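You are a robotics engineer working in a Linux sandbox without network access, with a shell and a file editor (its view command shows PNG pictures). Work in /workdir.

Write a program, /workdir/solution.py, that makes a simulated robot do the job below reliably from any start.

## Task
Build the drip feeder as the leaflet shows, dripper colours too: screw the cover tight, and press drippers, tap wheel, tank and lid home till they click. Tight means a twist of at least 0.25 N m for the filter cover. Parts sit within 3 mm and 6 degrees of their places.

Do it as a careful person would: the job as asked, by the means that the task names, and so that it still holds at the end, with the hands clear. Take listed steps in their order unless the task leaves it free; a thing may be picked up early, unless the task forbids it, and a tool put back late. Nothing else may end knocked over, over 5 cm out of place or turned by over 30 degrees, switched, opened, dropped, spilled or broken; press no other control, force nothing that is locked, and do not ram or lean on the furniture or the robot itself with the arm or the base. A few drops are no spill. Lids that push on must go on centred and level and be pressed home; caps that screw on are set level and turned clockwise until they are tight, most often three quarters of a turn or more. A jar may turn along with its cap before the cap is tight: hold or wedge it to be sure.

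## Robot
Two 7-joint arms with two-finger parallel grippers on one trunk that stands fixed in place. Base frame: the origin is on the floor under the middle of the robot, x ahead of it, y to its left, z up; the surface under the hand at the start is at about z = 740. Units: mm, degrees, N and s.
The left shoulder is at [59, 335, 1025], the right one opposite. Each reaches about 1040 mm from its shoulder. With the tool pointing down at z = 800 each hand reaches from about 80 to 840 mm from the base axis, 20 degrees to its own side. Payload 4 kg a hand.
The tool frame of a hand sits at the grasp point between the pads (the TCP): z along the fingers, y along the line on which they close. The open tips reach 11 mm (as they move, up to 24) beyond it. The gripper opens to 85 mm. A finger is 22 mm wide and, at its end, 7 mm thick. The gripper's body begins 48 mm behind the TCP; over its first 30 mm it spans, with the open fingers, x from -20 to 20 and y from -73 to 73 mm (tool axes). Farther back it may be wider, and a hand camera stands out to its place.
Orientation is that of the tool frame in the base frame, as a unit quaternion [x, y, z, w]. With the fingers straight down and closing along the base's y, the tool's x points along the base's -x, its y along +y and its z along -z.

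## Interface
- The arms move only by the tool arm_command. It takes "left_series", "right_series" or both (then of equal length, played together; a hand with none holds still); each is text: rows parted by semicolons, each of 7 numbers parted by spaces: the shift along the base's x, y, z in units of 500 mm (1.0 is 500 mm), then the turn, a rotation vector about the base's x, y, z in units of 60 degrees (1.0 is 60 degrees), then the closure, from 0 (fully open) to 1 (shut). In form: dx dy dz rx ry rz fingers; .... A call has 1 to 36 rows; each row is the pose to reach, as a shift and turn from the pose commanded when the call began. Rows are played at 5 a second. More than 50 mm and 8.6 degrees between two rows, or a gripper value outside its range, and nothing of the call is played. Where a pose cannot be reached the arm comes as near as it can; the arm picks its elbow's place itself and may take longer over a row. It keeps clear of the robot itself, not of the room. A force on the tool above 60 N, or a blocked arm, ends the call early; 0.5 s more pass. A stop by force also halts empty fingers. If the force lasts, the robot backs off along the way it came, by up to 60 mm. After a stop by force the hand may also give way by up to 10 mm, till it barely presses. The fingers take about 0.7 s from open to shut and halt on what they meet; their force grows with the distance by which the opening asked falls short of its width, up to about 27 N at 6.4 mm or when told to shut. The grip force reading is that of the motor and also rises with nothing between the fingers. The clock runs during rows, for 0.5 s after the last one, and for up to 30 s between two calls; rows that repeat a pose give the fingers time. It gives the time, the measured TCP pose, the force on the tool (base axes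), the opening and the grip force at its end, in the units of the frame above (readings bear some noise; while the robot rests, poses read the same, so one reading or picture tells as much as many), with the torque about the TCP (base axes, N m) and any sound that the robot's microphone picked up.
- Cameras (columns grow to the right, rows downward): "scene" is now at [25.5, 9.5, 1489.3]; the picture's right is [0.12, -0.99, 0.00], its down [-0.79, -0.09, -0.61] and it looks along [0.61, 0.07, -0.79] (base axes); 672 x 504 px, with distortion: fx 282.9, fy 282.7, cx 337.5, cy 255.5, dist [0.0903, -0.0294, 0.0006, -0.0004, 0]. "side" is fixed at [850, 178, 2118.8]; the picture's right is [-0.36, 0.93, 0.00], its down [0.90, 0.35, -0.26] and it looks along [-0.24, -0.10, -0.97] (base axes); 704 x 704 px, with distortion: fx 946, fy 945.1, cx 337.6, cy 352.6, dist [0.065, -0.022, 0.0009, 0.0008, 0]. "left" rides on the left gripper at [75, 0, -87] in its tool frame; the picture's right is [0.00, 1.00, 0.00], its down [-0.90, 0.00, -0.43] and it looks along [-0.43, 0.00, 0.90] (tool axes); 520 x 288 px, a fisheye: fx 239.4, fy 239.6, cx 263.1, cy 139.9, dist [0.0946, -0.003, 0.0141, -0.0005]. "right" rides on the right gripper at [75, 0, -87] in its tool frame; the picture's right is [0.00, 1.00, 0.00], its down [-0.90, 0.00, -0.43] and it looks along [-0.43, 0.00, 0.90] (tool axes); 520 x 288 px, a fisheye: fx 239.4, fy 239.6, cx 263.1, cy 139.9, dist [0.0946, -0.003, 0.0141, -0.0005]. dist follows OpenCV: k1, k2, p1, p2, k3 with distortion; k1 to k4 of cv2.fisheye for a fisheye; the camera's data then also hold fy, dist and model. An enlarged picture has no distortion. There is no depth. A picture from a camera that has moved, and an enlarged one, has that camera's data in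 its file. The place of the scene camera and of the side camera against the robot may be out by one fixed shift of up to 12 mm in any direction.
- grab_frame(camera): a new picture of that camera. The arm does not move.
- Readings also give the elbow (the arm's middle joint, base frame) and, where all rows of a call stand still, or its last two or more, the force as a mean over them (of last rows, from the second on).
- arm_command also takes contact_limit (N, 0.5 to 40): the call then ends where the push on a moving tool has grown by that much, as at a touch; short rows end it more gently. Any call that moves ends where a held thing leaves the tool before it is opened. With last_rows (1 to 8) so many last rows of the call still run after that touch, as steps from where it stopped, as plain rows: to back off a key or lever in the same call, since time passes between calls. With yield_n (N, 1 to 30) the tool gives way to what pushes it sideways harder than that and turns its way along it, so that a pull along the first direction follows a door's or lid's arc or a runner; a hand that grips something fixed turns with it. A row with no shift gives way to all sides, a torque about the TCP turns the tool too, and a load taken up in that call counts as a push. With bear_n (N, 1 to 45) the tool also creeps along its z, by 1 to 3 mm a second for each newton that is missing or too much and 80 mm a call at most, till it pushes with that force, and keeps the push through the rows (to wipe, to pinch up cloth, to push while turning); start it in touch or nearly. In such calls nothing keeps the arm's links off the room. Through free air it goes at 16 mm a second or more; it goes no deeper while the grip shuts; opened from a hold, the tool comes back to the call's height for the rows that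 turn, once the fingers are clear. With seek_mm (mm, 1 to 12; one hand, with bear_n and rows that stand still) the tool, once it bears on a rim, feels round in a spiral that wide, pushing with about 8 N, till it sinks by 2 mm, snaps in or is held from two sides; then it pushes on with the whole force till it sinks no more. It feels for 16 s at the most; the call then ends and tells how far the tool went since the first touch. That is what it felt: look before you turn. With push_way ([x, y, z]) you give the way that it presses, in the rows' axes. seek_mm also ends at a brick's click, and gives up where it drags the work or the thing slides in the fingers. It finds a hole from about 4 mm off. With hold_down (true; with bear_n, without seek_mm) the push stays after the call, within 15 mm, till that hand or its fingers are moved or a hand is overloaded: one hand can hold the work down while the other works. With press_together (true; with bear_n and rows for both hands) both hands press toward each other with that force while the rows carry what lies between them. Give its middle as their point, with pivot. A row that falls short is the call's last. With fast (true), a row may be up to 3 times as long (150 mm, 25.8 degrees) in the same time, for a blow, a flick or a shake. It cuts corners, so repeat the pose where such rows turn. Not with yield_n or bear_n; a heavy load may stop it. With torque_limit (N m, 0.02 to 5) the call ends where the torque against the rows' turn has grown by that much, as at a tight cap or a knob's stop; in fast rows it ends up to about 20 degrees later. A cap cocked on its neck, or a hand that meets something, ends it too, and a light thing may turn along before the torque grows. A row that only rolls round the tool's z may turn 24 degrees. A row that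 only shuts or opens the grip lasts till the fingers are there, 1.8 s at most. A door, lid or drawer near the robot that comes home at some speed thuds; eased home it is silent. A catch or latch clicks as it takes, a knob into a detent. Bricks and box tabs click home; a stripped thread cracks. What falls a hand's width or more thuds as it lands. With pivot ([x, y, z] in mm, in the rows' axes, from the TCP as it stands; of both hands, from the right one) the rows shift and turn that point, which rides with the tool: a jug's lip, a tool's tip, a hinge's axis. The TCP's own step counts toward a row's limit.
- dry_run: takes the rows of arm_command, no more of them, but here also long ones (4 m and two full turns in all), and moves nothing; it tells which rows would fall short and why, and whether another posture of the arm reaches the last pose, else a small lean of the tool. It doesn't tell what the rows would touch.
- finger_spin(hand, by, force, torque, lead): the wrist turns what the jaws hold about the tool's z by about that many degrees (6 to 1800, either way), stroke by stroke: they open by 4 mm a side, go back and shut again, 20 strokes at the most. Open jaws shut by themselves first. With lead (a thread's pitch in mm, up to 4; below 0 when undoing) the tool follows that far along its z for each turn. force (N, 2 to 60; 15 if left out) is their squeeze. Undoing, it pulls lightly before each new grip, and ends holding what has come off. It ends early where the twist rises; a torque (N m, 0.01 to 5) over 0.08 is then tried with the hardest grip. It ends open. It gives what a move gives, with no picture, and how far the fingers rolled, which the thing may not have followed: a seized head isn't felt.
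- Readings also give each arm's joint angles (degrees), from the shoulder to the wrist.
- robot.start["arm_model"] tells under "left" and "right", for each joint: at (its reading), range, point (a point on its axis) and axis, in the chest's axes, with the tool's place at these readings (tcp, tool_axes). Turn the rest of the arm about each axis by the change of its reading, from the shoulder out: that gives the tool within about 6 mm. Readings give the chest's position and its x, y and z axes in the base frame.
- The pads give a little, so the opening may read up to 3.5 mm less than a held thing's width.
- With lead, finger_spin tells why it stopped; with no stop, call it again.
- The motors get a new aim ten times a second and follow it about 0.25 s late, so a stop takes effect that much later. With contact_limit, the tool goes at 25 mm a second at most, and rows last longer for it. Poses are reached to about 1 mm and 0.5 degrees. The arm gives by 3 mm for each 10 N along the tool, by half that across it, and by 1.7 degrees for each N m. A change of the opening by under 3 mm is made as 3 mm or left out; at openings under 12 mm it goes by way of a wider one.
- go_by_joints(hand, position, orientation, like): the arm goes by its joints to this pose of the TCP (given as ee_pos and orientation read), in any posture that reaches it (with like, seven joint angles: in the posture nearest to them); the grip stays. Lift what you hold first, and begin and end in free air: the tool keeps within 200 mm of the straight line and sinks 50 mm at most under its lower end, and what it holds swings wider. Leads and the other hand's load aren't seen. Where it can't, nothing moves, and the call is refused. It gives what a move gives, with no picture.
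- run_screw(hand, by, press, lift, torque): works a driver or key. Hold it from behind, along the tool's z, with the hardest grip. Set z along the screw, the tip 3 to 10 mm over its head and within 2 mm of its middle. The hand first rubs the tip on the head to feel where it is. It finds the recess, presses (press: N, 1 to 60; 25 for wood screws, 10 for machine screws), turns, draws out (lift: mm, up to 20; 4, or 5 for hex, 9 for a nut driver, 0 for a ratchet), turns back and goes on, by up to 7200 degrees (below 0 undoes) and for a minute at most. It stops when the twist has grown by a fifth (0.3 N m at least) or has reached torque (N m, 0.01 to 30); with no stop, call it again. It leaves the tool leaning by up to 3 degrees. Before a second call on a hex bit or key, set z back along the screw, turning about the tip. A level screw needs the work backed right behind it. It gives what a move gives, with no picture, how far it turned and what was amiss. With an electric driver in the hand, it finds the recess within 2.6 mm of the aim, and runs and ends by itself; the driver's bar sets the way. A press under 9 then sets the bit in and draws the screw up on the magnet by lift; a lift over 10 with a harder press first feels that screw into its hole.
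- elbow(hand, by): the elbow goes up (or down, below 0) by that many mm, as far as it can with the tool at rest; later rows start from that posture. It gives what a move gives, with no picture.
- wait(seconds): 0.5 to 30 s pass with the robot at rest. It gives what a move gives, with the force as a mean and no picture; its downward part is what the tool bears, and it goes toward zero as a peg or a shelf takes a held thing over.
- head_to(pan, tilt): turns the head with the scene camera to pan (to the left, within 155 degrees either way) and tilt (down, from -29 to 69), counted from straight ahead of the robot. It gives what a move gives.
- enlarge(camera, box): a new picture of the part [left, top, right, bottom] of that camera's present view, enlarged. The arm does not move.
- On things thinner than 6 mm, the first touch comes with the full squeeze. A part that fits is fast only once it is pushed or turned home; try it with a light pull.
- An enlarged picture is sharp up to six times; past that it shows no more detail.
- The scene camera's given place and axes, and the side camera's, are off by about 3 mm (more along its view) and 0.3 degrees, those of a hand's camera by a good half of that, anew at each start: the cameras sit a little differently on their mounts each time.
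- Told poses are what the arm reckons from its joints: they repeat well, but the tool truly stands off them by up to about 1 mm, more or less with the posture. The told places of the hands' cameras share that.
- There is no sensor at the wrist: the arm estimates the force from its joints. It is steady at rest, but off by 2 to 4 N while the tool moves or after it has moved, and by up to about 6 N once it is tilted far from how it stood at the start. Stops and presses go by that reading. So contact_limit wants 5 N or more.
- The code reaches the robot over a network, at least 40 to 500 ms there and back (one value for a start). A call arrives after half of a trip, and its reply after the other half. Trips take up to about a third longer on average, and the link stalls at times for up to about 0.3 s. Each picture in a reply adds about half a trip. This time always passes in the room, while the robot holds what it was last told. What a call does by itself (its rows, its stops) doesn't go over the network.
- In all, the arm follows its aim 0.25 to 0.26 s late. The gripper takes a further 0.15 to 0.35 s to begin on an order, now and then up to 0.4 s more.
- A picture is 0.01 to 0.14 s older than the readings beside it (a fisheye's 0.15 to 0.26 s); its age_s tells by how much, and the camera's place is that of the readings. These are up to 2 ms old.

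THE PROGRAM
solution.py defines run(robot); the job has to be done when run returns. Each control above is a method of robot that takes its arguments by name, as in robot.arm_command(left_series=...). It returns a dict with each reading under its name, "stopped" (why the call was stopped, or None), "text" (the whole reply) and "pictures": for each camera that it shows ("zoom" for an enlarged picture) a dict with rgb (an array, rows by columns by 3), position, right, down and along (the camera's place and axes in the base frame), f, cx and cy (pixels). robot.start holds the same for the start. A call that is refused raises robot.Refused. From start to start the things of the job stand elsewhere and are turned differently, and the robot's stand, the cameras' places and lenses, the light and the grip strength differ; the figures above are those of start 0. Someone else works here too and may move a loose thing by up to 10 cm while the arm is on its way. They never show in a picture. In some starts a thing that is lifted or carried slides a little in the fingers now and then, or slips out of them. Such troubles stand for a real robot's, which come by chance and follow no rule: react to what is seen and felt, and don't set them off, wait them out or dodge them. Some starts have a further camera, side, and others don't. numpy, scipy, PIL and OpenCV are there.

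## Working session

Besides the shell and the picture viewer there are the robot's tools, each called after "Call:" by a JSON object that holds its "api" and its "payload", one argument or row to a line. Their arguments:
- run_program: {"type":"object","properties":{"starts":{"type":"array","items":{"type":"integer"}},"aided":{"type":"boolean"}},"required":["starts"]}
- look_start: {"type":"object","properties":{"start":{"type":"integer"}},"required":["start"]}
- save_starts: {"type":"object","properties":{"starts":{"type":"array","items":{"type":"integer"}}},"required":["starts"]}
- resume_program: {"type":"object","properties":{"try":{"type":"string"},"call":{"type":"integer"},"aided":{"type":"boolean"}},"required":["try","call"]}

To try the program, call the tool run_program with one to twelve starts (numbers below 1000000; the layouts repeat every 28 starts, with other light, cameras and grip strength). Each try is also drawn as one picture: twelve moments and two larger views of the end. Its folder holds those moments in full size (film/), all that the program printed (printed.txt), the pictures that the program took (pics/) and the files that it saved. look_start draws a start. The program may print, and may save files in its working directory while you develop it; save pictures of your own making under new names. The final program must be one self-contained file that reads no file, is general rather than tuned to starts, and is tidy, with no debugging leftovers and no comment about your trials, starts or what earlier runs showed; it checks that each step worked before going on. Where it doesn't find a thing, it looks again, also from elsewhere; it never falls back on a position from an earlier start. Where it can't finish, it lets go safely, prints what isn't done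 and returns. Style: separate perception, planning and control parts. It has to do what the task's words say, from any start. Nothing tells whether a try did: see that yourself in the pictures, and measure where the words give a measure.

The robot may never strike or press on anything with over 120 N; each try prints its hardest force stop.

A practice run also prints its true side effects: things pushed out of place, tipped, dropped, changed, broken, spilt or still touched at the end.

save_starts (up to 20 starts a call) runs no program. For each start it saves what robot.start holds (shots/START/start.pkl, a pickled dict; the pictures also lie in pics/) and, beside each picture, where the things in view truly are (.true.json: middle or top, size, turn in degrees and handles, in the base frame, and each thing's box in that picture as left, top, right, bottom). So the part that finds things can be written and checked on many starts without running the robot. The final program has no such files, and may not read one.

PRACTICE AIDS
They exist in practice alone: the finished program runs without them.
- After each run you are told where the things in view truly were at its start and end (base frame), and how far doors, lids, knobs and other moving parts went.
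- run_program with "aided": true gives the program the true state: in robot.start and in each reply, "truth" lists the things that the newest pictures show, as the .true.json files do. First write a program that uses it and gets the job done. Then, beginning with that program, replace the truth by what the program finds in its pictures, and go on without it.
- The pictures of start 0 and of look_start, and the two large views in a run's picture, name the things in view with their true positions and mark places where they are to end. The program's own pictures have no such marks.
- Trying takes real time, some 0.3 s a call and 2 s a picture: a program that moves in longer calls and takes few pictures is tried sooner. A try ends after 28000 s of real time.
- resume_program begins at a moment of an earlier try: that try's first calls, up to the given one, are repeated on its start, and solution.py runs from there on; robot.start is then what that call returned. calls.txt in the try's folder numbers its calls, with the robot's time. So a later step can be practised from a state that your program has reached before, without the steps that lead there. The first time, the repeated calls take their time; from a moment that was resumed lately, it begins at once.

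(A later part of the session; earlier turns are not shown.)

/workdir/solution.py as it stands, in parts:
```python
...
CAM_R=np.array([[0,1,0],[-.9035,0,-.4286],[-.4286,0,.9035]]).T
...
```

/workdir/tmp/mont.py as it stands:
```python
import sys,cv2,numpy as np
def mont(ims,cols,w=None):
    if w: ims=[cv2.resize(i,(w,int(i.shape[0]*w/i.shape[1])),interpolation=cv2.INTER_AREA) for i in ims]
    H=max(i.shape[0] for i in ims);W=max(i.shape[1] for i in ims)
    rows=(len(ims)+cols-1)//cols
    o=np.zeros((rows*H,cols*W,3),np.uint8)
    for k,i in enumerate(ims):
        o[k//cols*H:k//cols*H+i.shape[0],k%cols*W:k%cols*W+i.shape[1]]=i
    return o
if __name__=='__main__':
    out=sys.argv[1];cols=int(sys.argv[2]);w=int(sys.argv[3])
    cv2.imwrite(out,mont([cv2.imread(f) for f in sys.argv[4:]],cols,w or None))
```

View /workdir/runs/005_start0/film.png

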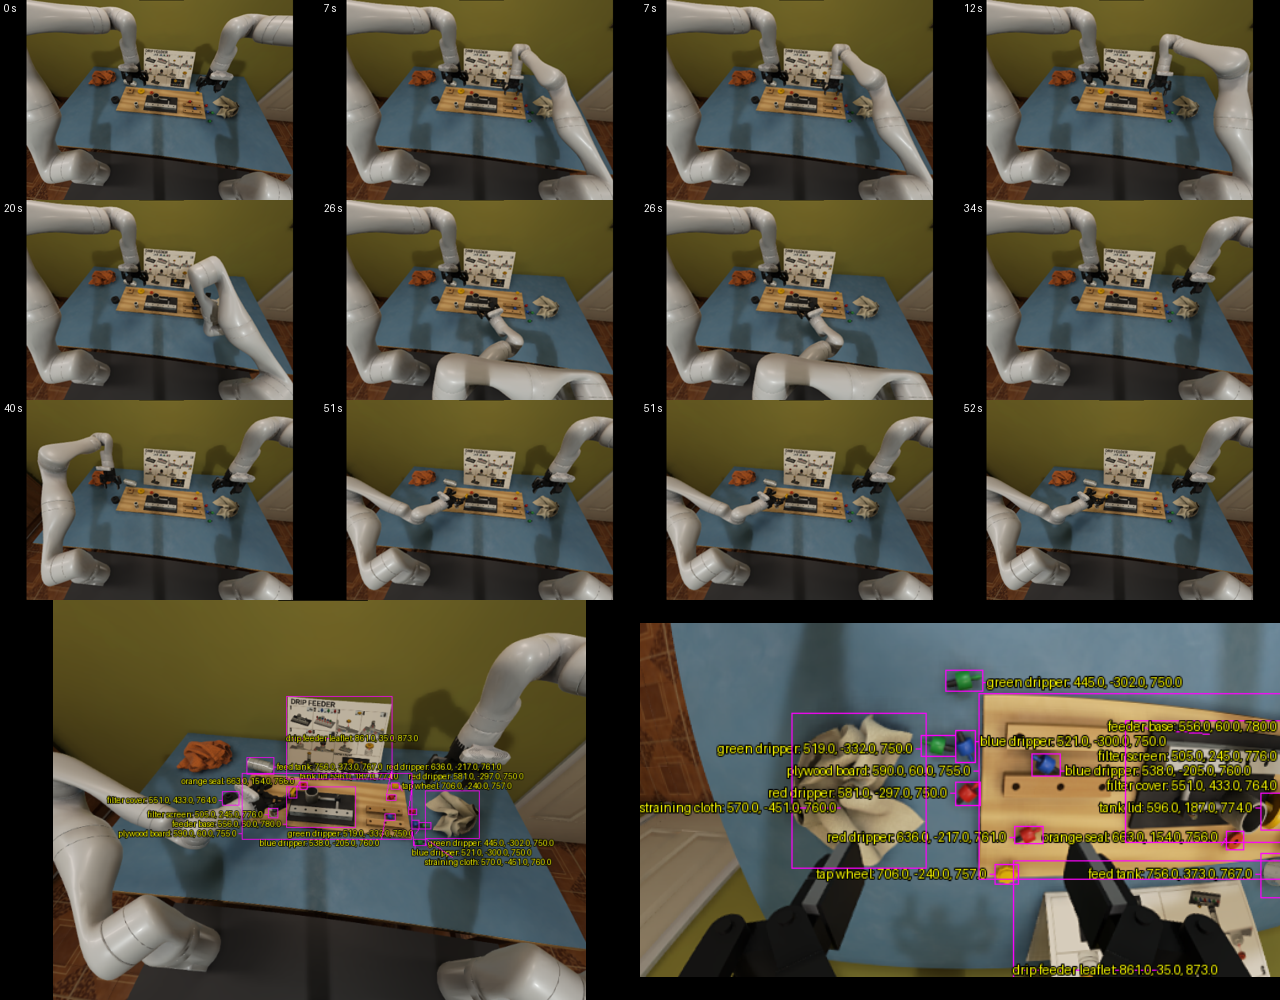

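View /workdir/tmp/m1.png

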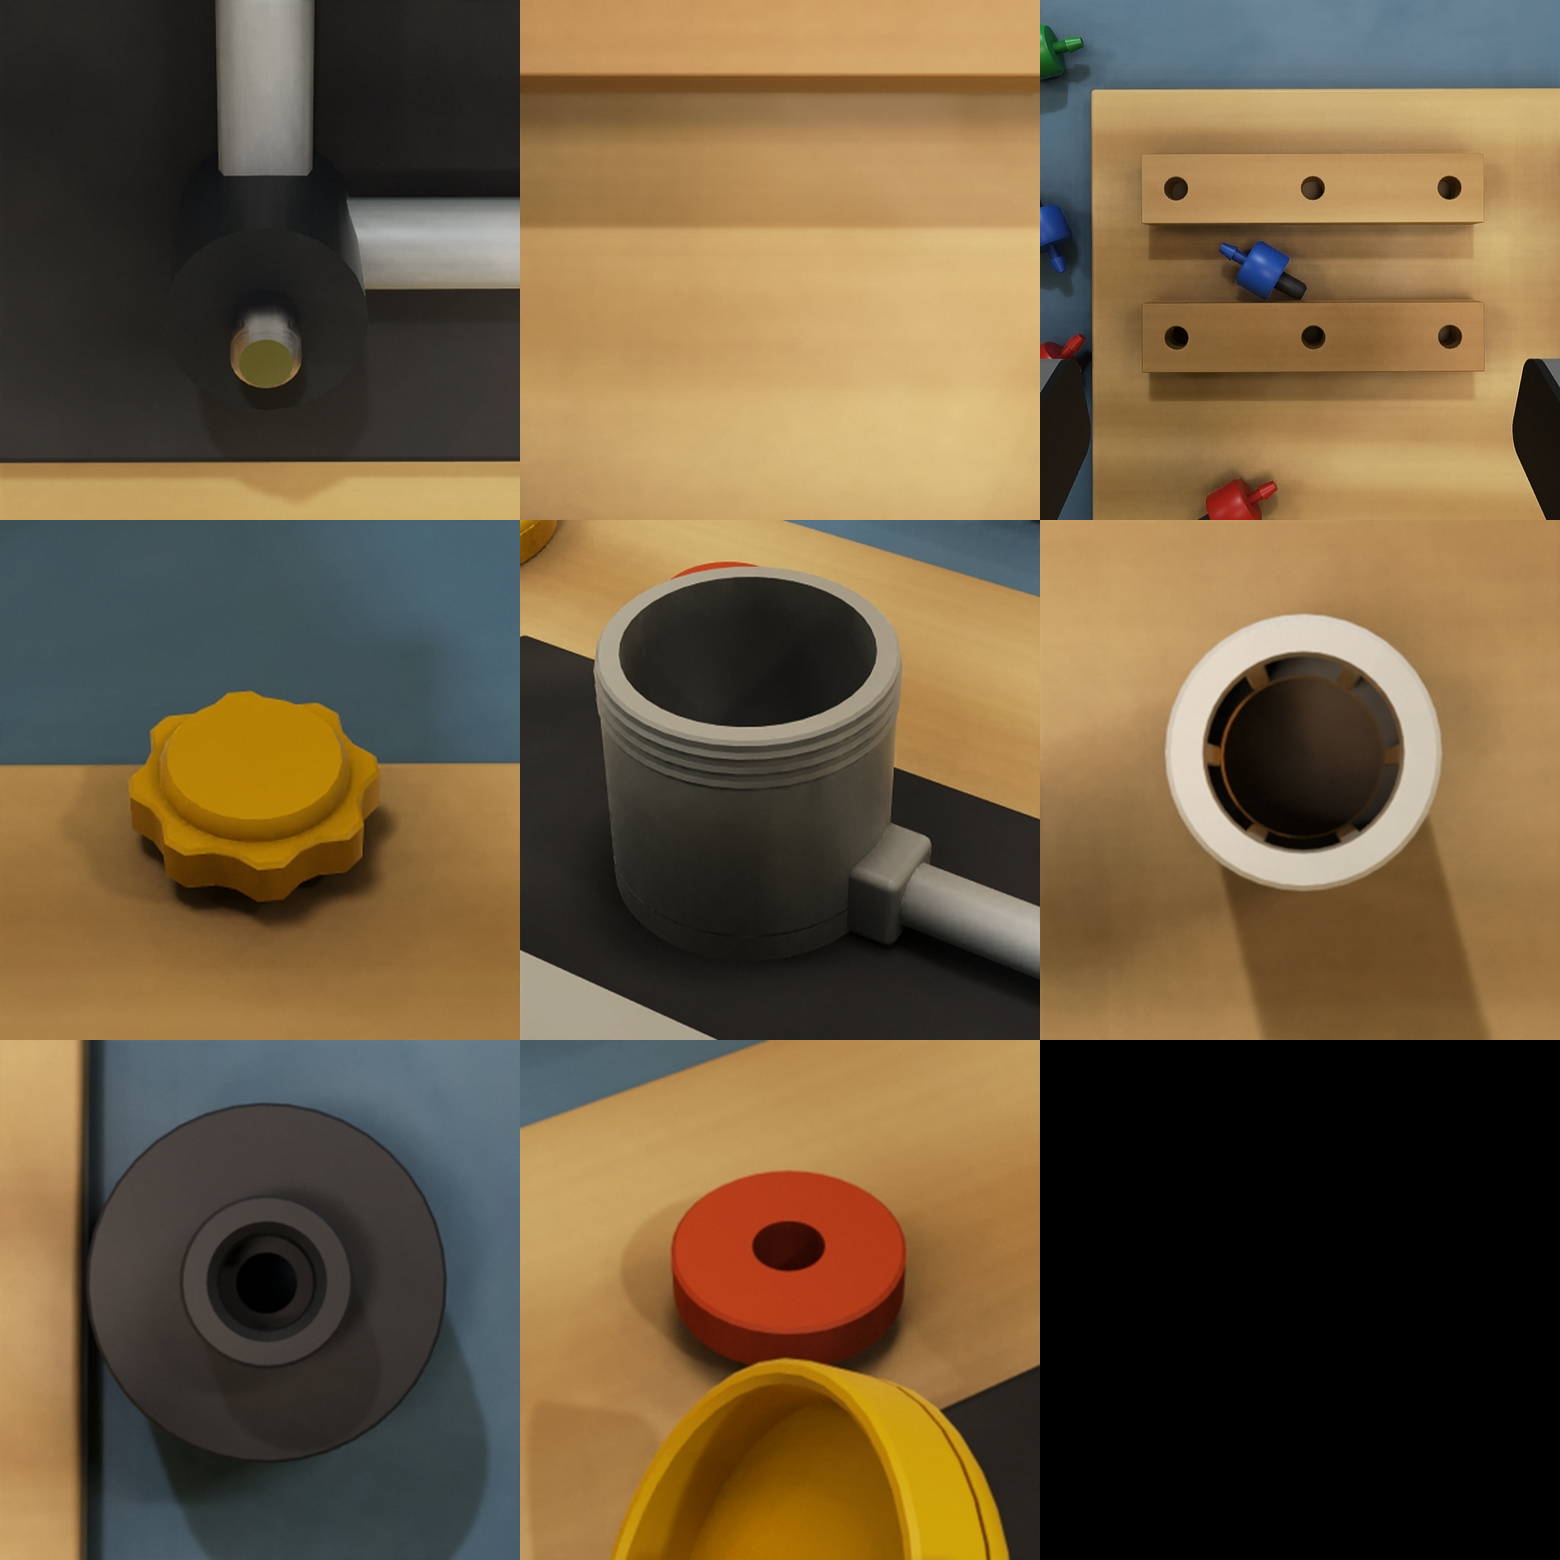

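```bash
cd /workdir
cat > tmp/cam.py <<'E'
import json,cv2,numpy as np
def load(p):
    j=json.load(open(p.replace('.png','.json'))); j['rgb']=cv2.imread(p)[:,:,::-1].copy(); return j
def ray(c,u,v):
    R=np.array([c['right'],c['down'],c['along']]).T
    return R@np.array([(u-c['cx'])/c['f'],(v-c['cy'])/c['f'],1])
def bp(c,u,v,z):
    d=ray(c,u,v);p=np.array(c['position']); return (p+d*(z-p[2])/d[2]).round(2)
def proj(c,P):
    R=np.array([c['right'],c['down'],c['along']])
    q=(np.atleast_2d(P)-c['position'])@R.T
    return q[:,:2]/q[:,2:]*c['f']+[c['cx'],c['cy']]
def tri(L):
    A=np.zeros((3,3));b=np.zeros(3)
    for c,u,v in L:
        d=ray(c,u,v);d/=np.linalg.norm(d);M=np.eye(3)-np.outer(d,d);A+=M;b+=M@c['position']
    return np.linalg.solve(A,b).round(2)
E
python3 - <<'E'
import sys; sys.path.insert(0,'tmp')
from cam import *
c=load('runs/005_start0/pics/013_zoom.png'); print({k:v for k,v in c.items() if k!='rgb'})
for n,u,v,z in [('r1 corner',102,154,770),('r1',443,222,770),('r2',102,303,770),('r2',444,371,770),('h',136,188,770),('h',272.5,188,770),('h',409,187.5,770),('h',136.5,337.5,770),('he',124,188,770),('board',52,90,750),('r2foot',108,372,750)]:
    print(n,bp(c,u,v,z)-[590,60,0])
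c=load('runs/005_start0/pics/004_zoom.png'); print({k:v for k,v in c.items() if k!='rgb'})
for z in (790,795,800): print(bp(c,265,363,z)-[590,60,0])
c=load('runs/003_start0/pics/006_zoom.png'); s=load('runs/003_start0/pics/009_zoom.png')
E
```

```text
{'position': [535.3, -189.8, 1010.9], 'right': [0.0022, 1.0, 0.0036], 'down': [1.0, -0.0022, -0.0014], 'along': [-0.0014, 0.0036, -1.0], 'f': 599.3, 'cx': 260.1, 'cy': 259.5, 'age_s': 0.204}
r1 corner [ -97.55 -312.35  770.  ]
r1 [ -69.97 -175.29  770.  ]
r2 [ -37.71 -312.46  770.  ]
r2 [ -10.02 -175.05  770.  ]
h [ -83.87 -298.73  770.  ]
h [ -83.77 -243.88  770.  ]
h [ -83.88 -188.95  770.  ]
h [ -23.82 -298.64  770.  ]
he [ -83.88 -303.54  770.  ]
board [-128.99 -339.22  750.  ]
r2foot [  -6.29 -315.11  750.  ]
{'position': [513.4, 1.1, 944.6], 'right': [0.0029, 1.0, -0.0012], 'down': [0.9062, -0.0021, 0.4229], 'along': [0.4229, -0.0022, -0.9062], 'f': 1448.2, 'cx': 260.5, 'cy': 259.1, 'age_s': 0.222}
[  9.52 -58.77 790.  ]
[  6.74 -58.77 795.  ]
[  3.95 -58.78 800.  ]
```

View /workdir/runs/003_start0/pics/009_zoom.png

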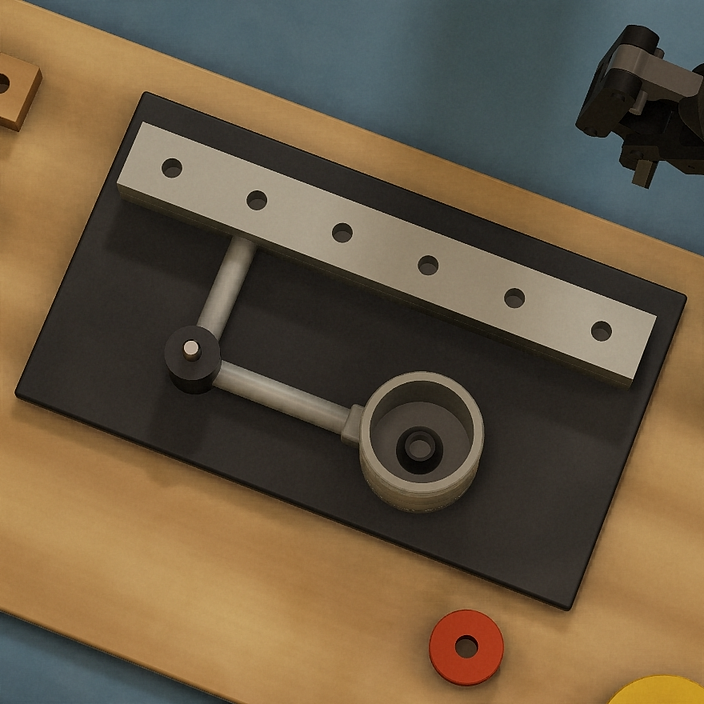

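```bash
cd /workdir; mkdir -p src; cat > src/a_geometry.py <<'E'
import itertools
from dataclasses import dataclass, field

import cv2
import numpy as np
from scipy import ndimage
from scipy.spatial.transform import Rotation

# ----------------------------------------------------------------------------------------
# Geometry helpers (mm and degrees, base frame)
# ----------------------------------------------------------------------------------------

X, Y, UP = np.eye(3)


def vec(*values):
    return np.array(values, float)


def norm(v):
    return np.linalg.norm(v, axis=-1)


def unit(v):
    v = np.asarray(v, float)
    return v / np.maximum(np.linalg.norm(v, axis=-1, keepdims=True), 1e-9)


def turn(axis, degrees):
    """Rotation matrix (or a stack of them) about a unit axis."""
    return Rotation.from_rotvec(np.radians(degrees)[..., None] * np.asarray(axis, float)).as_matrix()


def rotvec(matrix):
    return Rotation.from_matrix(matrix).as_rotvec(degrees=True)


def angle_between(a, b):
    return np.degrees(np.arccos(np.clip(np.sum(unit(a) * unit(b), -1), -1, 1)))


def heading(degrees):
    return vec(np.cos(np.radians(degrees)), np.sin(np.radians(degrees)), 0)


def basis(axis):
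    """Two unit vectors square to the axis and to each other; the first is level."""
    first = unit(np.cross(UP, axis)) if abs(axis[2]) < 0.9999 else unit(np.cross(axis, X))
    return first, np.cross(axis, first)


def align(a, b):
    """The shortest rotation that takes direction a to direction b."""
    pivot = np.cross(a, b)
    return turn(unit(pivot) if norm(pivot) > 1e-9 else basis(a)[0], angle_between(a, b))


@dataclass
class Frame:
    """A rigid pose: origin p and axes R (as columns)."""
    p: np.ndarray
    R: np.ndarray

    def to_world(self, points):
        return np.asarray(points, float) @ self.R.T + self.p

    def to_local(self, points):
        return (np.asarray(points, float) - self.p) @ self.R

    def shifted(self, by):
        return Frame(self.p + by, self.R)

    def turned(self, rotation, about):
        return Frame(about + rotation @ (self.p - about), rotation @ self.R)

    def __matmul__(self, other):
        return Frame(self.to_world(other.p), self.R @ other.R)

    def inverse(self):
        return Frame(-self.R.T @ self.p, self.R.T)


def tool_axes(yaw, lean=0.0):
    """Fingers down, leaning towards the heading `yaw`, with the camera on the far side."""
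    return turn(UP, yaw) @ turn(Y, -lean) @ np.diag([1.0, -1.0, -1.0])
E
cat > src/d_kinematics.py <<'E'


# ----------------------------------------------------------------------------------------
# Planning: arm kinematics
# ----------------------------------------------------------------------------------------

class ArmModel:
    """Forward and inverse kinematics of one 7-joint arm (roll and pitch joints by turns)."""

    SWIVELS = np.arange(-10.0, 81.0, 15.0)   # elbow, outward from straight up
    BEST_SWIVEL = 30.0

    def __init__(self, model, chest):
        self.at = np.array(model["at"], float)
        self.limits = np.array(model["range"], float)
        self.points = chest.to_world(model["point"])
        self.axes = unit(np.array(model["axis"], float) @ chest.R.T)
        tool = Rotation.from_matrix(chest.R @ np.array(model["tool_axes"]).T).as_matrix()
        self.tool = Frame(chest.to_world(model["tcp"]), tool)
        tcp, axes, points, directions = (a[0] for a in self.forward(np.zeros((1, 7))))
        self.signs = np.sign(directions[:, 1] + directions[:, 2])
        self.zero_axes = axes
        self.shoulder = vec(*points[0, :2], points[1, 2])
        self.upper, self.fore = points[3, 2] - points[1, 2], points[5, 2] - points[3, 2]
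        self.hand = tcp[2] - points[5, 2]
        self.side = np.sign(self.shoulder[1])

    def forward(self, joints):
        """TCP, tool axes, joint points and joint axes for a stack of postures."""
        R = np.tile(np.eye(3), (len(joints), 1, 1))
        shift = np.zeros((len(joints), 3))
        points, directions = [], []
        for i in range(7):
            points.append(R @ self.points[i] + shift)
            directions.append(R @ self.axes[i])
            R = R @ turn(self.axes[i], joints[:, i] - self.at[i])
            shift = points[-1] - R @ self.points[i]
        return R @ self.tool.p + shift, R @ self.tool.R, np.stack(points, 1), np.stack(directions, 1)

    def pose(self, joints):
        p, R, _, _ = self.forward(joints[None])
        return Frame(p[0], R[0])

    def postures(self, p, R):
        """Closed-form postures [pose, choice, joint] and their costs (infinite if out of range)."""
        span = (p - self.hand * R[:, :, 2] - self.shoulder)[:, None]
        length = norm(span)[..., None]
        along = span / length
        outward = self.side * unit(np.cross(UP, along))
        upward = self.side * np.cross(along, outward)
        reach = (self.upper ** 2 - self.fore ** 2 + length ** 2) / (2 * length)
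        radius = np.sqrt(np.maximum(self.upper ** 2 - reach ** 2, 1e-6))
        swivel = np.radians(self.SWIVELS)[None, :, None]
        elbow = reach * along + radius * (np.cos(swivel) * upward + np.sin(swivel) * outward)

        def roll_pitch(direction):
            roll = np.degrees(np.arctan2(direction[..., 1], direction[..., 0])).ravel()
            pitch = angle_between(direction, UP).ravel()
            return roll, pitch, turn(UP, roll) @ turn(Y, pitch)

        q1, q2, shoulder = roll_pitch(elbow)
        q3, q4, bend = roll_pitch(np.einsum("nji,nj->ni", shoulder, (span - elbow).reshape(-1, 3)))
        wanted = np.repeat(R @ self.zero_axes.T, len(self.SWIVELS), 0)
        rest = (shoulder @ bend).transpose(0, 2, 1) @ wanted
        q5, q6, wrist = roll_pitch(rest[:, :, 2])
        last = wrist.transpose(0, 2, 1) @ rest
        q7 = np.degrees(np.arctan2(last[:, 1, 0], last[:, 0, 0]))
        plain = np.stack([q1, q2, q3, q4, q5, q6, q7], -1).reshape(len(p), -1, 7)
        flipped = plain * vec(1, 1, 1, 1, 1, -1, 1) + vec(0, 0, 0, 0, 180, 0, 180)
        joints = (np.concatenate([plain, flipped], 1) * self.signs + 180) % 360 - 180
        costs = self.cost(joints) + ((np.tile(self.SWIVELS, 2) - self.BEST_SWIVEL) / 45) ** 2
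        return joints, np.where(length[..., 0] < self.upper + self.fore - 6, costs, np.inf)

    def cost(self, joints):
        """Grows near joint limits, a straight elbow and a straight wrist."""
        margin = np.minimum(joints - self.limits[:, 0], self.limits[:, 1] - joints)
        cost = 2 * (np.clip(1 - margin / 30, 0, 1) ** 2).sum(-1)
        cost += 2 * np.clip(1 - np.abs(joints[..., [1, 5]]) / 30, 0, 1).sum(-1)
        return np.where(margin.min(-1) > 7, cost, np.inf)

    def follow(self, joints, frame):
        """The posture next to `joints` that puts the tool at the frame, or None."""
        joints = joints.copy()
        for _ in range(25):
            p, R, points, directions = (a[0] for a in self.forward(joints[None]))
            error = np.r_[frame.p - p, 300 * np.radians(rotvec(frame.R @ R.T))]
            if norm(error) < 0.3:
                inside = (joints > self.limits[:, 0] + 2) & (joints < self.limits[:, 1] - 2)
                return joints if inside.all() else None
            jacobian = np.hstack([np.cross(directions, p - points), 300 * directions]).T
            step = jacobian.T @ np.linalg.solve(jacobian @ jacobian.T + 30 * np.eye(6), error)
            joints += np.degrees(step) * min(1, 0.25 / max(np.abs(step).max(), 1e-9))
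        return None
E
cat > tmp/t2.py <<'E'
exec(open('src/a_geometry.py').read()+open('src/d_kinematics.py').read())
import pickle,time
np.set_printoptions(precision=1,suppress=True,linewidth=150)
for st in (0,5):
  s=pickle.load(open(f'shots/{st}/start.pkl','rb'))
  chest=Frame(np.array(s['chest position']),np.array(s['chest axes']).T); print(chest.p)
  for h in ('left','right'):
    m=ArmModel(s['arm_model'][h],chest)
    print(m.signs,m.shoulder,m.upper,m.fore,m.hand); 
    if st==0: print(m.forward(np.zeros((1,7)))[2][0].T, m.zero_axes.ravel())
    p=np.array([s[h+'_ee_pos']]);R=Rotation.from_quat([s[h+'_orientation']]).as_matrix()
    j,c=m.postures(p,R); k=c[0].argmin(); print(j[0,k],c[0,k],s[h+'_joint angles'],m.follow(j[0,k],Frame(p[0],R[0])))
for yaw in (0,30,60,90):
  for y in (-190,0,210):
    p=vec(505,y,800)[None];R=tool_axes(yaw,70)[None]
    j,c=m.postures(p,R); k=np.argsort(c[0])[:1]; print(yaw,y,j[0,k],c[0,k])
E
python3 tmp/t2.py; python3 - <<'E'
import pickle
for st in range(28):
    s=pickle.load(open(f'/workdir/shots/{st}/start.pkl','rb')); P=s['pictures']
    print(st,s['chest position'],s['left_ee_pos'],s['right_ee_pos'],s['head pan, tilt'],P['scene']['f'],P['scene']['rgb'].shape[:2],P['scene']['position'],P['left']['f'],P['left']['rgb'].shape[:2],P['left'].get('model'),'side' in P)
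E
```

```text
[  -0.1   -0.1 1024.9]
[-1.  1.  1.  1.  1.  1.  1.] [  59.8  329.9 1024.9] 420.7916636167397 314.40637026900004 309.5000931033028
[[  59.8   59.7   59.7   59.7   59.7   59.7   59.7]
 [ 329.9  335.3  341.7  335.3  329.   328.8  328.6]
 [ 896.5 1024.9 1235.3 1445.7 1654.2 1760.1 1927.5]] [-1.  0. -0. -0. -1.  0. -0.  0.  1.]
[-20.6  33.3 -61.8  84.6  29.4  79.7 137.5] 0.012345679012345678 [-15.8, 31.5, -52.4, 83.3, 25.1, 77.4, 142.1] [-19.3  34.8 -60.9  83.2  30.5  79.7 137.5]
[ 1.  1. -1.  1. -1.  1. -1.] [  60.  -330.1 1024.9] 420.75466250932095 314.319189892595 309.5001719505706
[[  60.    60.    60.    60.    60.    60.1   60. ]
 [-330.1 -335.5 -341.8 -335.5 -329.  -328.9 -328.7]
 [ 896.5 1024.9 1235.3 1445.7 1654.1 1760.  1927.4]] [-1.  0.  0. -0. -1. -0.  0. -0.  1.]
[-23.1  32.9 -62.9  86.9  29.6  78.3 138. ] 0.012345679012345678 [-19.4, 32.0, -55.9, 85.5, 26.8, 76.6, 141.3] [-21.7  34.5 -61.9  85.4  30.7  78.3 137.9]
[   0.2    0.2 1024.6]
[-1.  1.  1.  1.  1.  1.  1.] [  60.2  330.2 1024.6] 420.6997109381498 314.38217283066683 309.4999832794397
[-19.   31.7 -62.   77.6  27.7  86.6 139.1] 0.012345679012345678 [-8.6, 26.9, -40.9, 76.6, 17.4, 82.7, 148.6] [-17.6  33.3 -61.1  76.3  28.7  86.6 139.1]
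[ 1.  1. -1.  1. -1.  1. -1.] [  60.2 -329.8 1024.6] 420.7590067947808 314.36480902636185 309.4999662433406
[ -38.5   32.2  -63.7   86.1 -151.   -79.7  -26.8] 0.09126330323852656 [-41.7, 44.9, -82.6, 84.4, 44.5, 88.8, 140.8] [ -37.1   33.8  -62.7   84.7 -149.9  -79.7  -26.9]
0 -190 [[ 50.   72.6   9.1 145.7 140.9  92.6 147.7]] [inf]
0 0 [[ 49.3  64.9 -21.  119.3 -60.4 -87.7   7.5]] [0.1]
0 210 [[  55.5   75.2  -35.5   78.4  115.6   89.  -139.4]] [0.]
30 -190 [[   5.9   75.     8.8  148.1 -150.1  111.7 -167.2]] [inf]
30 0 [[ 27.7  68.3 -19.7 136.1 -11.  -95.4  14.5]] [1.2]
30 210 [[ 40.   70.5 -36.  105.1 -30.9 -78.3  34.9]] [0.]
60 -190 [[-47.   70.8 -34.7 127.1  78.2 -38.3  19.4]] [0.3]
60 0 [[ -12.    71.1  -34.5  128.9 -142.9   56.1 -142.6]] [0.4]
60 210 [[ 19.2  70.2 -35.9 109.7  11.9 -54.4  34.1]] [0.]
90 -190 [[-41.6  71.3 -36.   98.9 -39.   52.  143.7]] [0.]
90 0 [[-18.7  70.7 -36.  103.6 110.5 -39.  -20.3]] [0.]
90 210 [[  8.1  72.7 -35.8  90.4  86.8 -32.8 -16.1]] [0.]
0 [-0.1, -0.1, 1024.9] [503.9, 202.5, 1010.9] [499.5, -213.5, 1005.4] [6.7, 52.3] 282.9 (504, 672) [  25.5    9.5 1489.3] 239.4 (288, 520) fisheye True
1 [0.1, -0.1, 1024.8] [476.7, 260.1, 1022.0] [438.4, -139.2, 1052.0] [-2.5, 61.1] 324.8 (504, 672) [  15.1   -3.1 1477.6] 239.4 (288, 520) fisheye True
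2 [-0.0, 0.1, 1024.8] [533.7, 101.6, 1011.3] [467.1, -277.7, 1013.0] [-7.8, 52.4] 334.6 (504, 672) [  25.4  -11.1 1489.3] 239.4 (288, 520) fisheye True
3 [-0.0, -0.1, 1024.9] [440.7, 129.2, 1062.2] [400.9, -225.7, 1101.8] [-9.1, 52.7] 318.8 (504, 672) [  24.7  -12.9 1488.9] 239.4 (288, 520) fisheye True
4 [-0.1, 0.0, 1024.8] [528.8, 258.0, 1000.6] [533.1, -257.9, 995.4] [3.6, 53.3] 339.5 (504, 672) [  24.7    5.1 1487.8] 239.4 (288, 520) fisheye True
5 [0.2, 0.2, 1024.6] [506.8, 197.1, 1054.6] [511.8, -330.2, 1015.1] [-20.0, 62.3] 296.4 (504, 672) [   9.3  -23.9 1476.1] 239.4 (288, 520) fisheye True
6 [0.1, -0.0, 1024.7] [421.6, 183.5, 1094.2] [404.3, -219.0, 1091.0] [8.0, 43.8] 280.7 (504, 672) [  34.1   12.6 1502.3] 239.4 (288, 520) fisheye True
7 [0.1, -0.0, 1024.8] [439.4, 135.8, 1047.9] [494.1, -225.9, 994.9] [-4.3, 50.8] 277.8 (504, 672) [  27.6   -6.3 1491.5] 239.4 (288, 520) fisheye True
8 [-0.0, -0.1, 1024.7] [428.3, 168.9, 1064.0] [516.0, -170.1, 996.4] [-0.8, 51.5] 249.3 (504, 672) [ 2.7100e+01 -1.1000e+00  1.4906e+03] 239.4 (288, 520) fisheye True
9 [-0.1, 0.0, 1024.9] [465.0, 281.7, 1072.6] [515.7, -171.9, 997.7] [2.7, 59.9] 320.9 (504, 672) [  16.8    3.5 1479.1] 239.4 (288, 520) fisheye True
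10 [0.0, 0.0, 1024.6] [441.5, 129.1, 1042.9] [475.2, -263.8, 1012.6] [-2.3, 49.8] 292.6 (504, 672) [  28.8   -3.4 1493. ] 239.4 (288, 520) fisheye True
11 [-0.0, 0.1, 1024.9] [490.0, 234.2, 1043.0] [431.5, -158.7, 1101.0] [5.3, 58.3] 301.4 (504, 672) [  18.5    6.9 1481.2] 239.4 (288, 520) fisheye True
12 [-0.1, -0.0, 1024.8] [477.7, 258.4, 1080.2] [503.9, -204.3, 1001.4] [2.7, 49.5] 332.6 (504, 672) [  29.1    4.1 1493.6] 239.4 (288, 520) fisheye True
13 [0.1, -0.0, 1024.8] [492.9, 229.7, 1052.2] [509.3, -189.6, 1027.8] [-1.9, 55.3] 331.0 (504, 672) [  22.5   -2.6 1485.1] 239.4 (288, 520) fisheye True
14 [0.1, -0.0, 1024.9] [414.7, 199.0, 1081.7] [521.1, -154.3, 1038.2] [3.4, 49.7] 276.2 (504, 672) [  28.9    5.  1493.2] 239.4 (288, 520) fisheye True
15 [-0.0, -0.0, 1025.0] [427.3, 170.3, 1096.7] [430.1, -163.0, 1058.5] [-8.3, 51.6] 266.0 (504, 672) [  26.1  -11.9 1490.3] 239.4 (288, 520) fisheye True
16 [0.0, 0.1, 1024.8] [481.6, 251.1, 1000.1] [453.2, -75.9, 1101.1] [13.7, 48.6] 281.4 (504, 672) [  27.7   20.5 1494.8] 239.4 (288, 520) fisheye True
17 [0.2, 0.1, 1024.8] [416.2, 195.7, 1097.9] [517.9, -164.3, 1039.5] [1.6, 54.4] 261.9 (504, 672) [  23.6    2.3 1486.3] 239.4 (288, 520) fisheye True
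18 [-0.2, -0.2, 1024.9] [473.4, 265.9, 999.6] [437.0, -143.3, 1045.9] [1.1, 50.2] 299.3 (504, 672) [  28.5    1.6 1492.5] 239.4 (288, 520) fisheye True
19 [0.2, -0.0, 1024.8] [534.2, 268.0, 1008.1] [439.9, -134.7, 1052.2] [-1.5, 51.3] 257.6 (504, 672) [  27.2   -2.1 1490.7] 239.4 (288, 520) fisheye True
20 [-0.0, -0.1, 1025.0] [412.3, 204.8, 1098.1] [503.1, -208.4, 1058.8] [-3.4, 52.3] 293.6 (504, 672) [  25.9   -4.8 1489.3] 239.4 (288, 520) fisheye True
21 [-0.1, 0.0, 1024.8] [421.4, 184.9, 1089.7] [470.9, -271.5, 1020.9] [4.7, 51.0] 301.6 (504, 672) [  27.3    6.9 1491.2] 239.4 (288, 520) fisheye True
22 [-0.0, 0.0, 1024.8] [485.4, 244.1, 1038.5] [431.1, -159.6, 1089.4] [3.9, 55.3] 304.8 (504, 672) [  22.3    5.5 1485.1] 239.4 (288, 520) fisheye True
23 [-0.1, 0.0, 1024.6] [520.7, 156.1, 1008.1] [480.6, -253.5, 1015.9] [5.2, 51.2] 295.4 (504, 672) [  27.1    7.5 1491. ] 239.4 (288, 520) fisheye True
24 [-0.1, -0.2, 1024.9] [438.7, 138.3, 1085.1] [486.1, -243.1, 1053.5] [0.7, 48.5] 319.0 (504, 672) [3.040e+01 1.200e+00 1.495e+03] 239.4 (288, 520) fisheye True
25 [-0.1, 0.0, 1024.9] [487.5, 239.8, 1064.7] [507.4, -196.2, 1009.0] [-2.1, 57.9] 325.6 (504, 672) [  19.2   -2.7 1481.6] 239.4 (288, 520) fisheye True
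26 [-0.1, -0.1, 1024.8] [501.1, 210.2, 1006.1] [492.6, -229.5, 1024.8] [-1.5, 54.3] 259.0 (504, 672) [  23.8   -2.1 1486.5] 239.4 (288, 520) fisheye True
27 [0.0, 0.1, 1024.8] [490.8, 233.6, 1016.6] [425.7, -173.9, 1063.1] [8.3, 47.8] 293.3 (504, 672) [  30.1   12.6 1496. ] 239.4 (288, 520) fisheye True
```

```bash
cd /workdir; python3 - <<'E'
import json
for s,n in ((4,'green dripper'),(27,'blue dripper'),(3,'tap wheel'),(16,'orange seal'),(2,'filter cover'),(2,'feed tank'),(1,'blue dripper'),(5,'filter screen')):
    for t in json.load(open(f'shots/{s}/pics/000_side.true.json'))['things']:
        if t['name']==n: print(s,t)
import sys; sys.path.insert(0,'tmp')
from cam import *
a=load('runs/003_start0/pics/006_zoom.png'); s=load('runs/003_start0/pics/009_zoom.png'); h=load('runs/005_start0/pics/004_zoom.png')
o=np.array([557,60,0])
for n,L in dict(h1=[(a,123.5,267.5),(s,601,331)],h6=[(a,524.5,304),(s,171.5,167.5)],pin=[(a,455,164),(s,190.5,348.5)],bowl=[(a,252,133),(s,422,434)],m=[(a,89,240),(s,631,384)],m2=[(a,565,332),(s,142,122)],plate=[(a,58,353),(s,686,296)],plate2=[(a,583,167),(s,15,396)]).items():
    print(n,tri(L)-o)
E
python3 - <<'E'
import cv2
i=cv2.imread('/workdir/runs/003_start0/pics/007_zoom.png')[400:500,430:540]
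j=cv2.imread('/workdir/runs/005_start0/pics/013_zoom.png')[220:320,170:280]
import numpy as np
cv2.imwrite('/workdir/tmp/m1.png',cv2.resize(np.hstack([i,j]),None,fx=5,fy=5,interpolation=cv2.INTER_CUBIC))
E
```

```text
4 {'name': 'green dripper', 'centre': [505.0, -180.0, 773.0], 'size': [21.0, 21.0, 39.0], 'yaw': -90.0, 'tilt': 0, 'foot_top_z': [754.0, 793.0], 'box': [383, 299, 395, 313]}
4 {'name': 'green dripper', 'centre': [536.0, -289.0, 760.0], 'size': [21.0, 21.0, 39.0], 'yaw': -14.0, 'tilt': 90, 'foot_top_z': [747.0, 773.0], 'box': [417, 258, 437, 270]}
27 {'name': 'blue dripper', 'centre': [495.0, -155.0, 760.0], 'size': [21.0, 21.0, 39.0], 'yaw': 107.0, 'tilt': 90, 'foot_top_z': [750.0, 771.0], 'box': [367, 262, 387, 272]}
27 {'name': 'blue dripper', 'centre': [505.0, -289.0, 773.0], 'size': [21.0, 21.0, 39.0], 'yaw': 136.0, 'tilt': 0, 'foot_top_z': [754.0, 793.0], 'box': [375, 197, 385, 209]}
3 {'name': 'tap wheel', 'centre': [726.0, -346.0, 753.0], 'size': [32.0, 32.0, 14.0], 'yaw': -158.0, 'tilt': 50, 'foot_top_z': [734.0, 773.0], 'box': [215, 545, 234, 560]}
16 {'name': 'orange seal', 'centre': [727.0, 35.0, 752.0], 'size': [32.0, 32.0, 13.0], 'yaw': 65.0, 'tilt': 44, 'foot_top_z': [732.0, 772.0], 'box': [218, 322, 231, 339]}
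2 {'name': 'filter cover', 'centre': [485.0, 315.0, 771.0], 'size': [59.0, 59.0, 49.0], 'yaw': -108.0, 'tilt': 15, 'foot_top_z': [738.0, 805.0], 'box': [506, 335, 545, 371]}
2 {'name': 'feed tank', 'centre': [605.0, 327.0, 774.0], 'size': [54.0, 54.0, 119.0], 'yaw': 84.0, 'tilt': 97, 'foot_top_z': [740.0, 808.0], 'box': [516, 399, 591, 430]}
1 {'name': 'blue dripper', 'centre': [445.0, -116.0, 751.0], 'size': [21.0, 21.0, 39.0], 'yaw': 114.0, 'tilt': 101, 'foot_top_z': [735.0, 767.0], 'box': [245, 317, 258, 338]}
1 {'name': 'blue dripper', 'centre': [504.0, -351.0, 750.0], 'size': [21.0, 21.0, 39.0], 'yaw': -141.0, 'tilt': 90, 'foot_top_z': [735.0, 765.0], 'box': [109, 339, 129, 353]}
5 {'name': 'filter screen', 'centre': [484.0, 232.0, 754.0], 'size': [30.0, 30.0, 52.0], 'yaw': -89.0, 'tilt': 90, 'foot_top_z': [736.0, 773.0], 'box': [145, 412, 174, 453]}
h1 [-30.3  105.38 786.35]
h6 [-29.86 -95.07 786.97]
pin [ 44.48 -54.82 800.7 ]
bowl [ 44.73  50.62 810.59]
m [-13.75 125.96 784.46]
m2 [ -44.28 -115.22  786.91]
plate [-66.03 134.65 757.21]
plate2 [  84.54 -124.02  759.84]
```

View /workdir/tmp/m1.png

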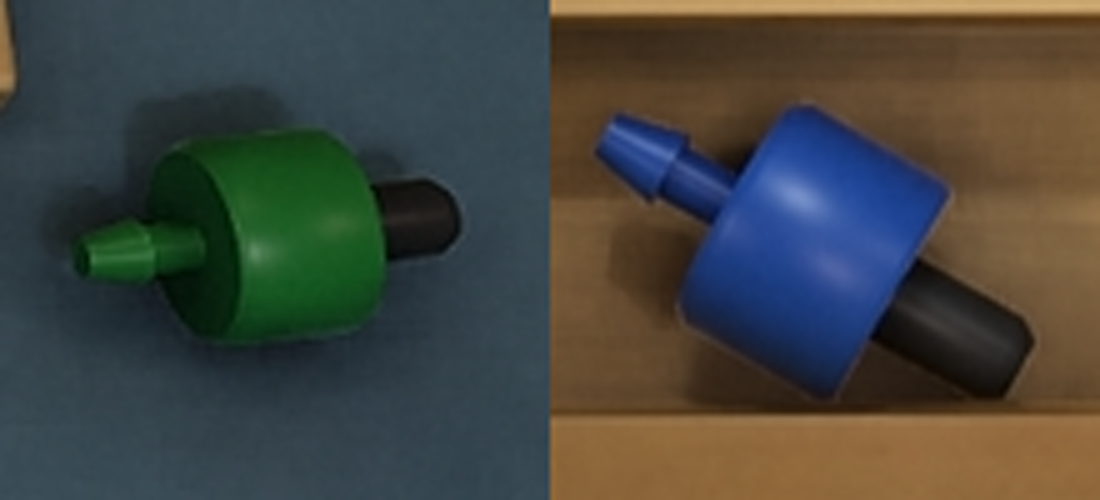

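```bash
cd /workdir; cat > src/f_control.py <<'E'


# ----------------------------------------------------------------------------------------
# Control: the link to the robot and the motions of one arm
# ----------------------------------------------------------------------------------------

class Trouble(Exception):
    """A step that did not work and may be tried again."""


class Link:
    """Calls the robot and keeps its newest readings."""

    def __init__(self, robot):
        self.robot = robot
        self.readings = dict(robot.start)

    def call(self, name, **arguments):
        try:
            reply = getattr(self.robot, name)(**arguments)
        except self.robot.Refused as refusal:
            raise Trouble(f"{name} was refused: {refusal}") from refusal
        self.readings.update(reply)
        return reply


class Arm:
    """One arm with its gripper."""

    FULL_OPENING = 85.2

    def __init__(self, link, name):
        self.link, self.name = link, name
        chest = Frame(vec(*link.readings["chest position"]), np.array(link.readings["chest axes"]).T)
        self.model = ArmModel(link.readings["arm_model"][name], chest)
        self.asked_opening = self.FULL_OPENING

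    def reading(self, key):
        return np.array(self.link.readings[f"{self.name}_{key}"], float)

    @property
    def tool(self):
        return Frame(self.reading("ee_pos"), Rotation.from_quat(self.reading("orientation")).as_matrix())

    @property
    def joints(self):
        return self.reading("joint angles")

    @property
    def opening(self):
        return float(self.reading("opening"))

    @property
    def force(self):
        return self.reading("wrist_force")

    def play(self, shifts, turns=None, **options):
        """Play rows of shifts (mm) and turns (degrees), both counted from the present pose."""
        shifts = np.array(shifts, float)
        turns = np.zeros_like(shifts) if turns is None else np.array(turns, float)
        closure = float(np.clip(1 - self.asked_opening / self.FULL_OPENING, 0, 1))
        rows = ";".join(" ".join(f"{v:.6f}" for v in (*shift / 500, *spin / 60, closure))
                        for shift, spin in zip(shifts, turns))
        return self.link.call("arm_command", **{f"{self.name}_series": rows}, **options)

    def move(self, target, step=25.0, **options):
        """Go straight to a pose, `step` mm a row, easing out at the end."""
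        shift, spin = target.p - self.tool.p, rotvec(target.R @ self.tool.R.T)
        count = int(min(34, np.ceil(max(norm(shift) / step, norm(spin) / 6, 1e-6))))
        shares = np.r_[np.arange(1, count) / count, 1 - 0.3 / count, 1][:, None]
        return self.play(shares * shift, shares * spin, **options)

    def shift(self, by, step=25.0, **options):
        return self.move(self.tool.shifted(by), step, **options)

    def set_fingers(self, opening):
        self.asked_opening = float(np.clip(opening, 0, self.FULL_OPENING))
        return self.play(np.zeros((3, 3)))

    def go_by_joints(self, target, joints):
        return self.link.call("go_by_joints", hand=self.name, position=target.p.tolist(),
                              orientation=Rotation.from_matrix(target.R).as_quat().tolist(),
                              like=[float(q) for q in joints])
E
cat > tmp/dev.py <<'E'

# ---- dev helpers
np.set_printoptions(precision=1,suppress=True,linewidth=160)
CAM_P=np.array([75.,0,-87]); CAM_R=np.array([[0,1,0],[-.9035,0,-.4286],[-.4286,0,.9035]]).T
def dev_swing(a,f):
    j,c=a.model.postures(f.p[None],f.R[None]); j,c=j[0],c[0]
    c=c+np.abs(j-a.joints).max(1)/60
    k=c.argmin()
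    if not np.isfinite(c[k]): print('UNREACHABLE',f.p); return False
    qq=a.model.follow(j[k],f); t=a.link.readings['time']; q0=a.joints
    a.go_by_joints(f,qq); print(' swing',a.name,f.p,'dq',np.abs(qq-q0).max().round(),'t',round(a.link.readings['time']-t,1),'qerr',np.abs(a.joints-qq).max().round(1),'err',a.tool.p-f.p,rotvec(a.tool.R@f.R.T)); return True
def dev_zoom(a,pt,span):
    pc=(a.tool.to_local(pt)-CAM_P)@CAM_R
    r=np.hypot(pc[0],pc[1]); th=np.arctan2(r,pc[2]); d=th*(1+.0946*th**2-.003*th**4+.0141*th**6)
    u,v=np.array([263.1,139.9])+239.5*d*pc[:2]/max(r,1e-9); h=span/norm(pc)*120
    return a.link.call('enlarge',camera=a.name,box=[u-h,v-h,u+h,v+h])
def dev_scene(link,pt,span):
    p=link.readings['pictures']['scene'] if 'scene' in link.readings['pictures'] else link.robot.start['pictures']['scene']
    pc=np.array([p['right'],p['down'],p['along']])@(pt-p['position']); x=pc[:2]/pc[2]; r2=x@x
    u,v=x*(1+p['dist'][0]*r2+p['dist'][1]*r2*r2)*p['f']+[p['cx'],p['cy']]; h=span/pc[2]*p['f']/2
    return link.call('enlarge',camera='scene',box=[u-h*4/3,v-h,u+h*4/3,v+h])
def truth(link,name):
    return [t for t in link.readings.get('truth',[]) if t['name']==name]
def brief(r,a):
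    extra=[l for l in r['text'].split('\n') if not l.startswith(('left_','right_','chest','head','time','left j','right j'))]
    print('   t',r.get('time'),'p',a.tool.p,'F',a.force,'T',a.reading('torque').round(2).tolist(),'open',a.opening,'gf',a.reading('grasp_force'),'stop',r['stopped'],extra)
E
cat src/a_geometry.py src/d_kinematics.py src/f_control.py tmp/dev.py > solution.py; cat >> solution.py <<'E'
def run(robot):
    link=Link(robot); L=Arm(link,'left'); Rr=Arm(link,'right')
    # right camera looks along +y at a show point
    S=vec(480,120,1000)
    Rc=tool_axes(90,90+25.4)
    dev_swing(Rr,Frame(vec(480,-150,1000),tool_axes(90,60)))
    f=Frame(S-Y*230-Rc@CAM_P,Rc); dev_swing(Rr,f)
    dev_swing(L,Frame(S,tool_axes(90)))
    for w in (85,54,27,0):
        r=L.set_fingers(w); brief(r,L); dev_zoom(Rr,S+UP*40,200)
    dev_swing(L,Frame(S,tool_axes(180))); dev_zoom(Rr,S+UP*50,220)
    for name,w,z,yaw in (('filter screen',30,800,180),('tank lid',16,788,180),('orange seal',32,779,180),('filter cover',24,798,180)):
        c=vec(*[t for t in robot.start['truth'] if t['name']==name][0]['centre']); c[2]=z
        L.set_fingers(w+20)
        dev_swing(L,Frame(c+UP*120,tool_axes(yaw))); g=Frame(c,tool_axes(yaw))
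        dev_zoom(L,c-UP*20,100)
        brief(L.move(g),L); print(L.joints); brief(L.set_fingers(0),L); brief(L.shift(UP*120),L)
        dev_swing(L,Frame(S+UP*30,tool_axes(90))); dev_zoom(Rr,S,90)
        dev_swing(L,Frame(S+UP*20,tool_axes(-90,50))); dev_zoom(Rr,L.tool.to_world([0,0,25]),90)
        dev_swing(L,Frame(c+UP*120,tool_axes(yaw))); L.move(g); L.set_fingers(w+20); L.shift(UP*120)
    print('.\n'*600)
E
```

```text
(no output)
```

Call:
{"api": "run_program", "payload": {
  "starts": [0],
  "aided": true
}}

```text
start 0: the program crashed; ended at 3 s after 2 calls; force stops 0; side effects: none; picture: runs/006_start0/film.png
truly, at the start (base frame, mm): filter screen middle [505.0, 245.0, 776.0], turned -90.0 degrees; orange seal middle [663.0, 154.0, 756.0], turned -94.0 degrees; filter cover middle [551.0, 433.0, 764.0], turned -61.0 degrees; feed tank middle [756.0, 373.0, 767.0], turned 77.0 degrees; tank lid middle [671.0, 247.0, 763.0], turned 83.0 degrees; tap wheel middle [706.0, -240.0, 757.0], turned -21.0 degrees; red dripper middle [599.0, -170.0, 760.0], turned 17.0 degrees; green dripper middle [519.0, -332.0, 750.0], turned 75.0 degrees; blue dripper middle [536.0, -204.0, 760.0], turned -28.0 degrees; red dripper middle [581.0, -297.0, 750.0], turned -133.0 degrees; blue dripper middle [521.0, -300.0, 750.0], turned -66.0 degrees; green dripper middle [445.0, -302.0, 750.0], turned -76.0 degrees; feeder base middle [557.0, 60.0, 780.0], turned -90.0 degrees; plywood board middle [590.0, 60.0, 755.0], turned -90.0 degrees; straining cloth middle [570.0, -451.0, 760.0], its own corners [[536.0, -395.0, 741.0], [521.0, -495.0, 741.0], [592.0, -530.0, 741.0], [628.0, -355.0, 741.0]], 29% lying open; drip feeder leaflet middle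 [861.0, 35.0, 873.0], turned -92.0 degrees
truly, at the end (base frame, mm): filter screen middle [505.0, 245.0, 776.0], turned -90.0 degrees; orange seal middle [663.0, 154.0, 756.0], turned -94.0 degrees; filter cover middle [551.0, 433.0, 764.0], turned -61.0 degrees; feed tank middle [756.0, 373.0, 767.0], turned 77.0 degrees; tank lid middle [671.0, 247.0, 763.0], turned 83.0 degrees; tap wheel middle [706.0, -240.0, 757.0], turned -21.0 degrees; red dripper middle [599.0, -170.0, 760.0], turned 17.0 degrees; green dripper middle [519.0, -332.0, 750.0], turned 75.0 degrees; blue dripper middle [536.0, -204.0, 760.0], turned -28.0 degrees; red dripper middle [581.0, -297.0, 750.0], turned -133.0 degrees; blue dripper middle [521.0, -300.0, 750.0], turned -66.0 degrees; green dripper middle [445.0, -302.0, 750.0], turned -76.0 degrees; feeder base middle [557.0, 60.0, 780.0], turned -90.0 degrees; plywood board middle [590.0, 60.0, 755.0], turned -90.0 degrees; straining cloth middle [570.0, -451.0, 760.0], its own corners [[536.0, -395.0, 741.0], [521.0, -495.0, 741.0], [592.0, -530.0, 741.0], [628.0, -355.0, 741.0]], 29% lying open; drip feeder leaflet middle [861.0, 35.0, 873.0], turned -92.0 degrees
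 swing right [ 480. -150. 1000.] dq 44.0 t 3.0 qerr 0.5 err [-0.3 -0.5  0. ] [ 0.1 -0.1 -0.1]
Traceback (most recent call last):
  File "solution.py", line 198, in call
    reply = getattr(self.robot, name)(**arguments)
Refused: it found no way there; nothing moved

The above exception was the direct cause of the following exception:

Traceback (most recent call last):
  File "solution.py", line 294, in run
    f=Frame(S-Y*230-Rc@CAM_P,Rc); dev_swing(Rr,f)
                                  ~~~~~~~~~^^^^^^
  File "solution.py", line 272, in dev_swing
    a.go_by_joints(f,qq); print(' swing',a.name,f.p,'dq',np.abs(qq-q0).max().round(),'t',round(a.link.readings['time']-t,1),'qerr',np.abs(a.joints-qq).max().round(1),'err',a.tool.p-f.p,rotvec(a.tool.R@f.R.T)); return True
    ~~~~~~~~~~~~~~^^^^^^
  File "solution.py", line 259, in go_by_joints
    return self.link.call("go_by_joints", hand=self.name, position=target.p.tolist(),
           ~~~~~~~~~~~~~~^^^^^^^^^^^^^^^^^^^^^^^^^^^^^^^^^^^^^^^^^^^^^^^^^^^^^^^^^^^^
  File "solution.py", line 200, in call
    raise Trouble(f"{name} was refused: {refusal}") from refusal
<run_path>.Trouble: go_by_joints was refused: it found no way there; nothing moved
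```

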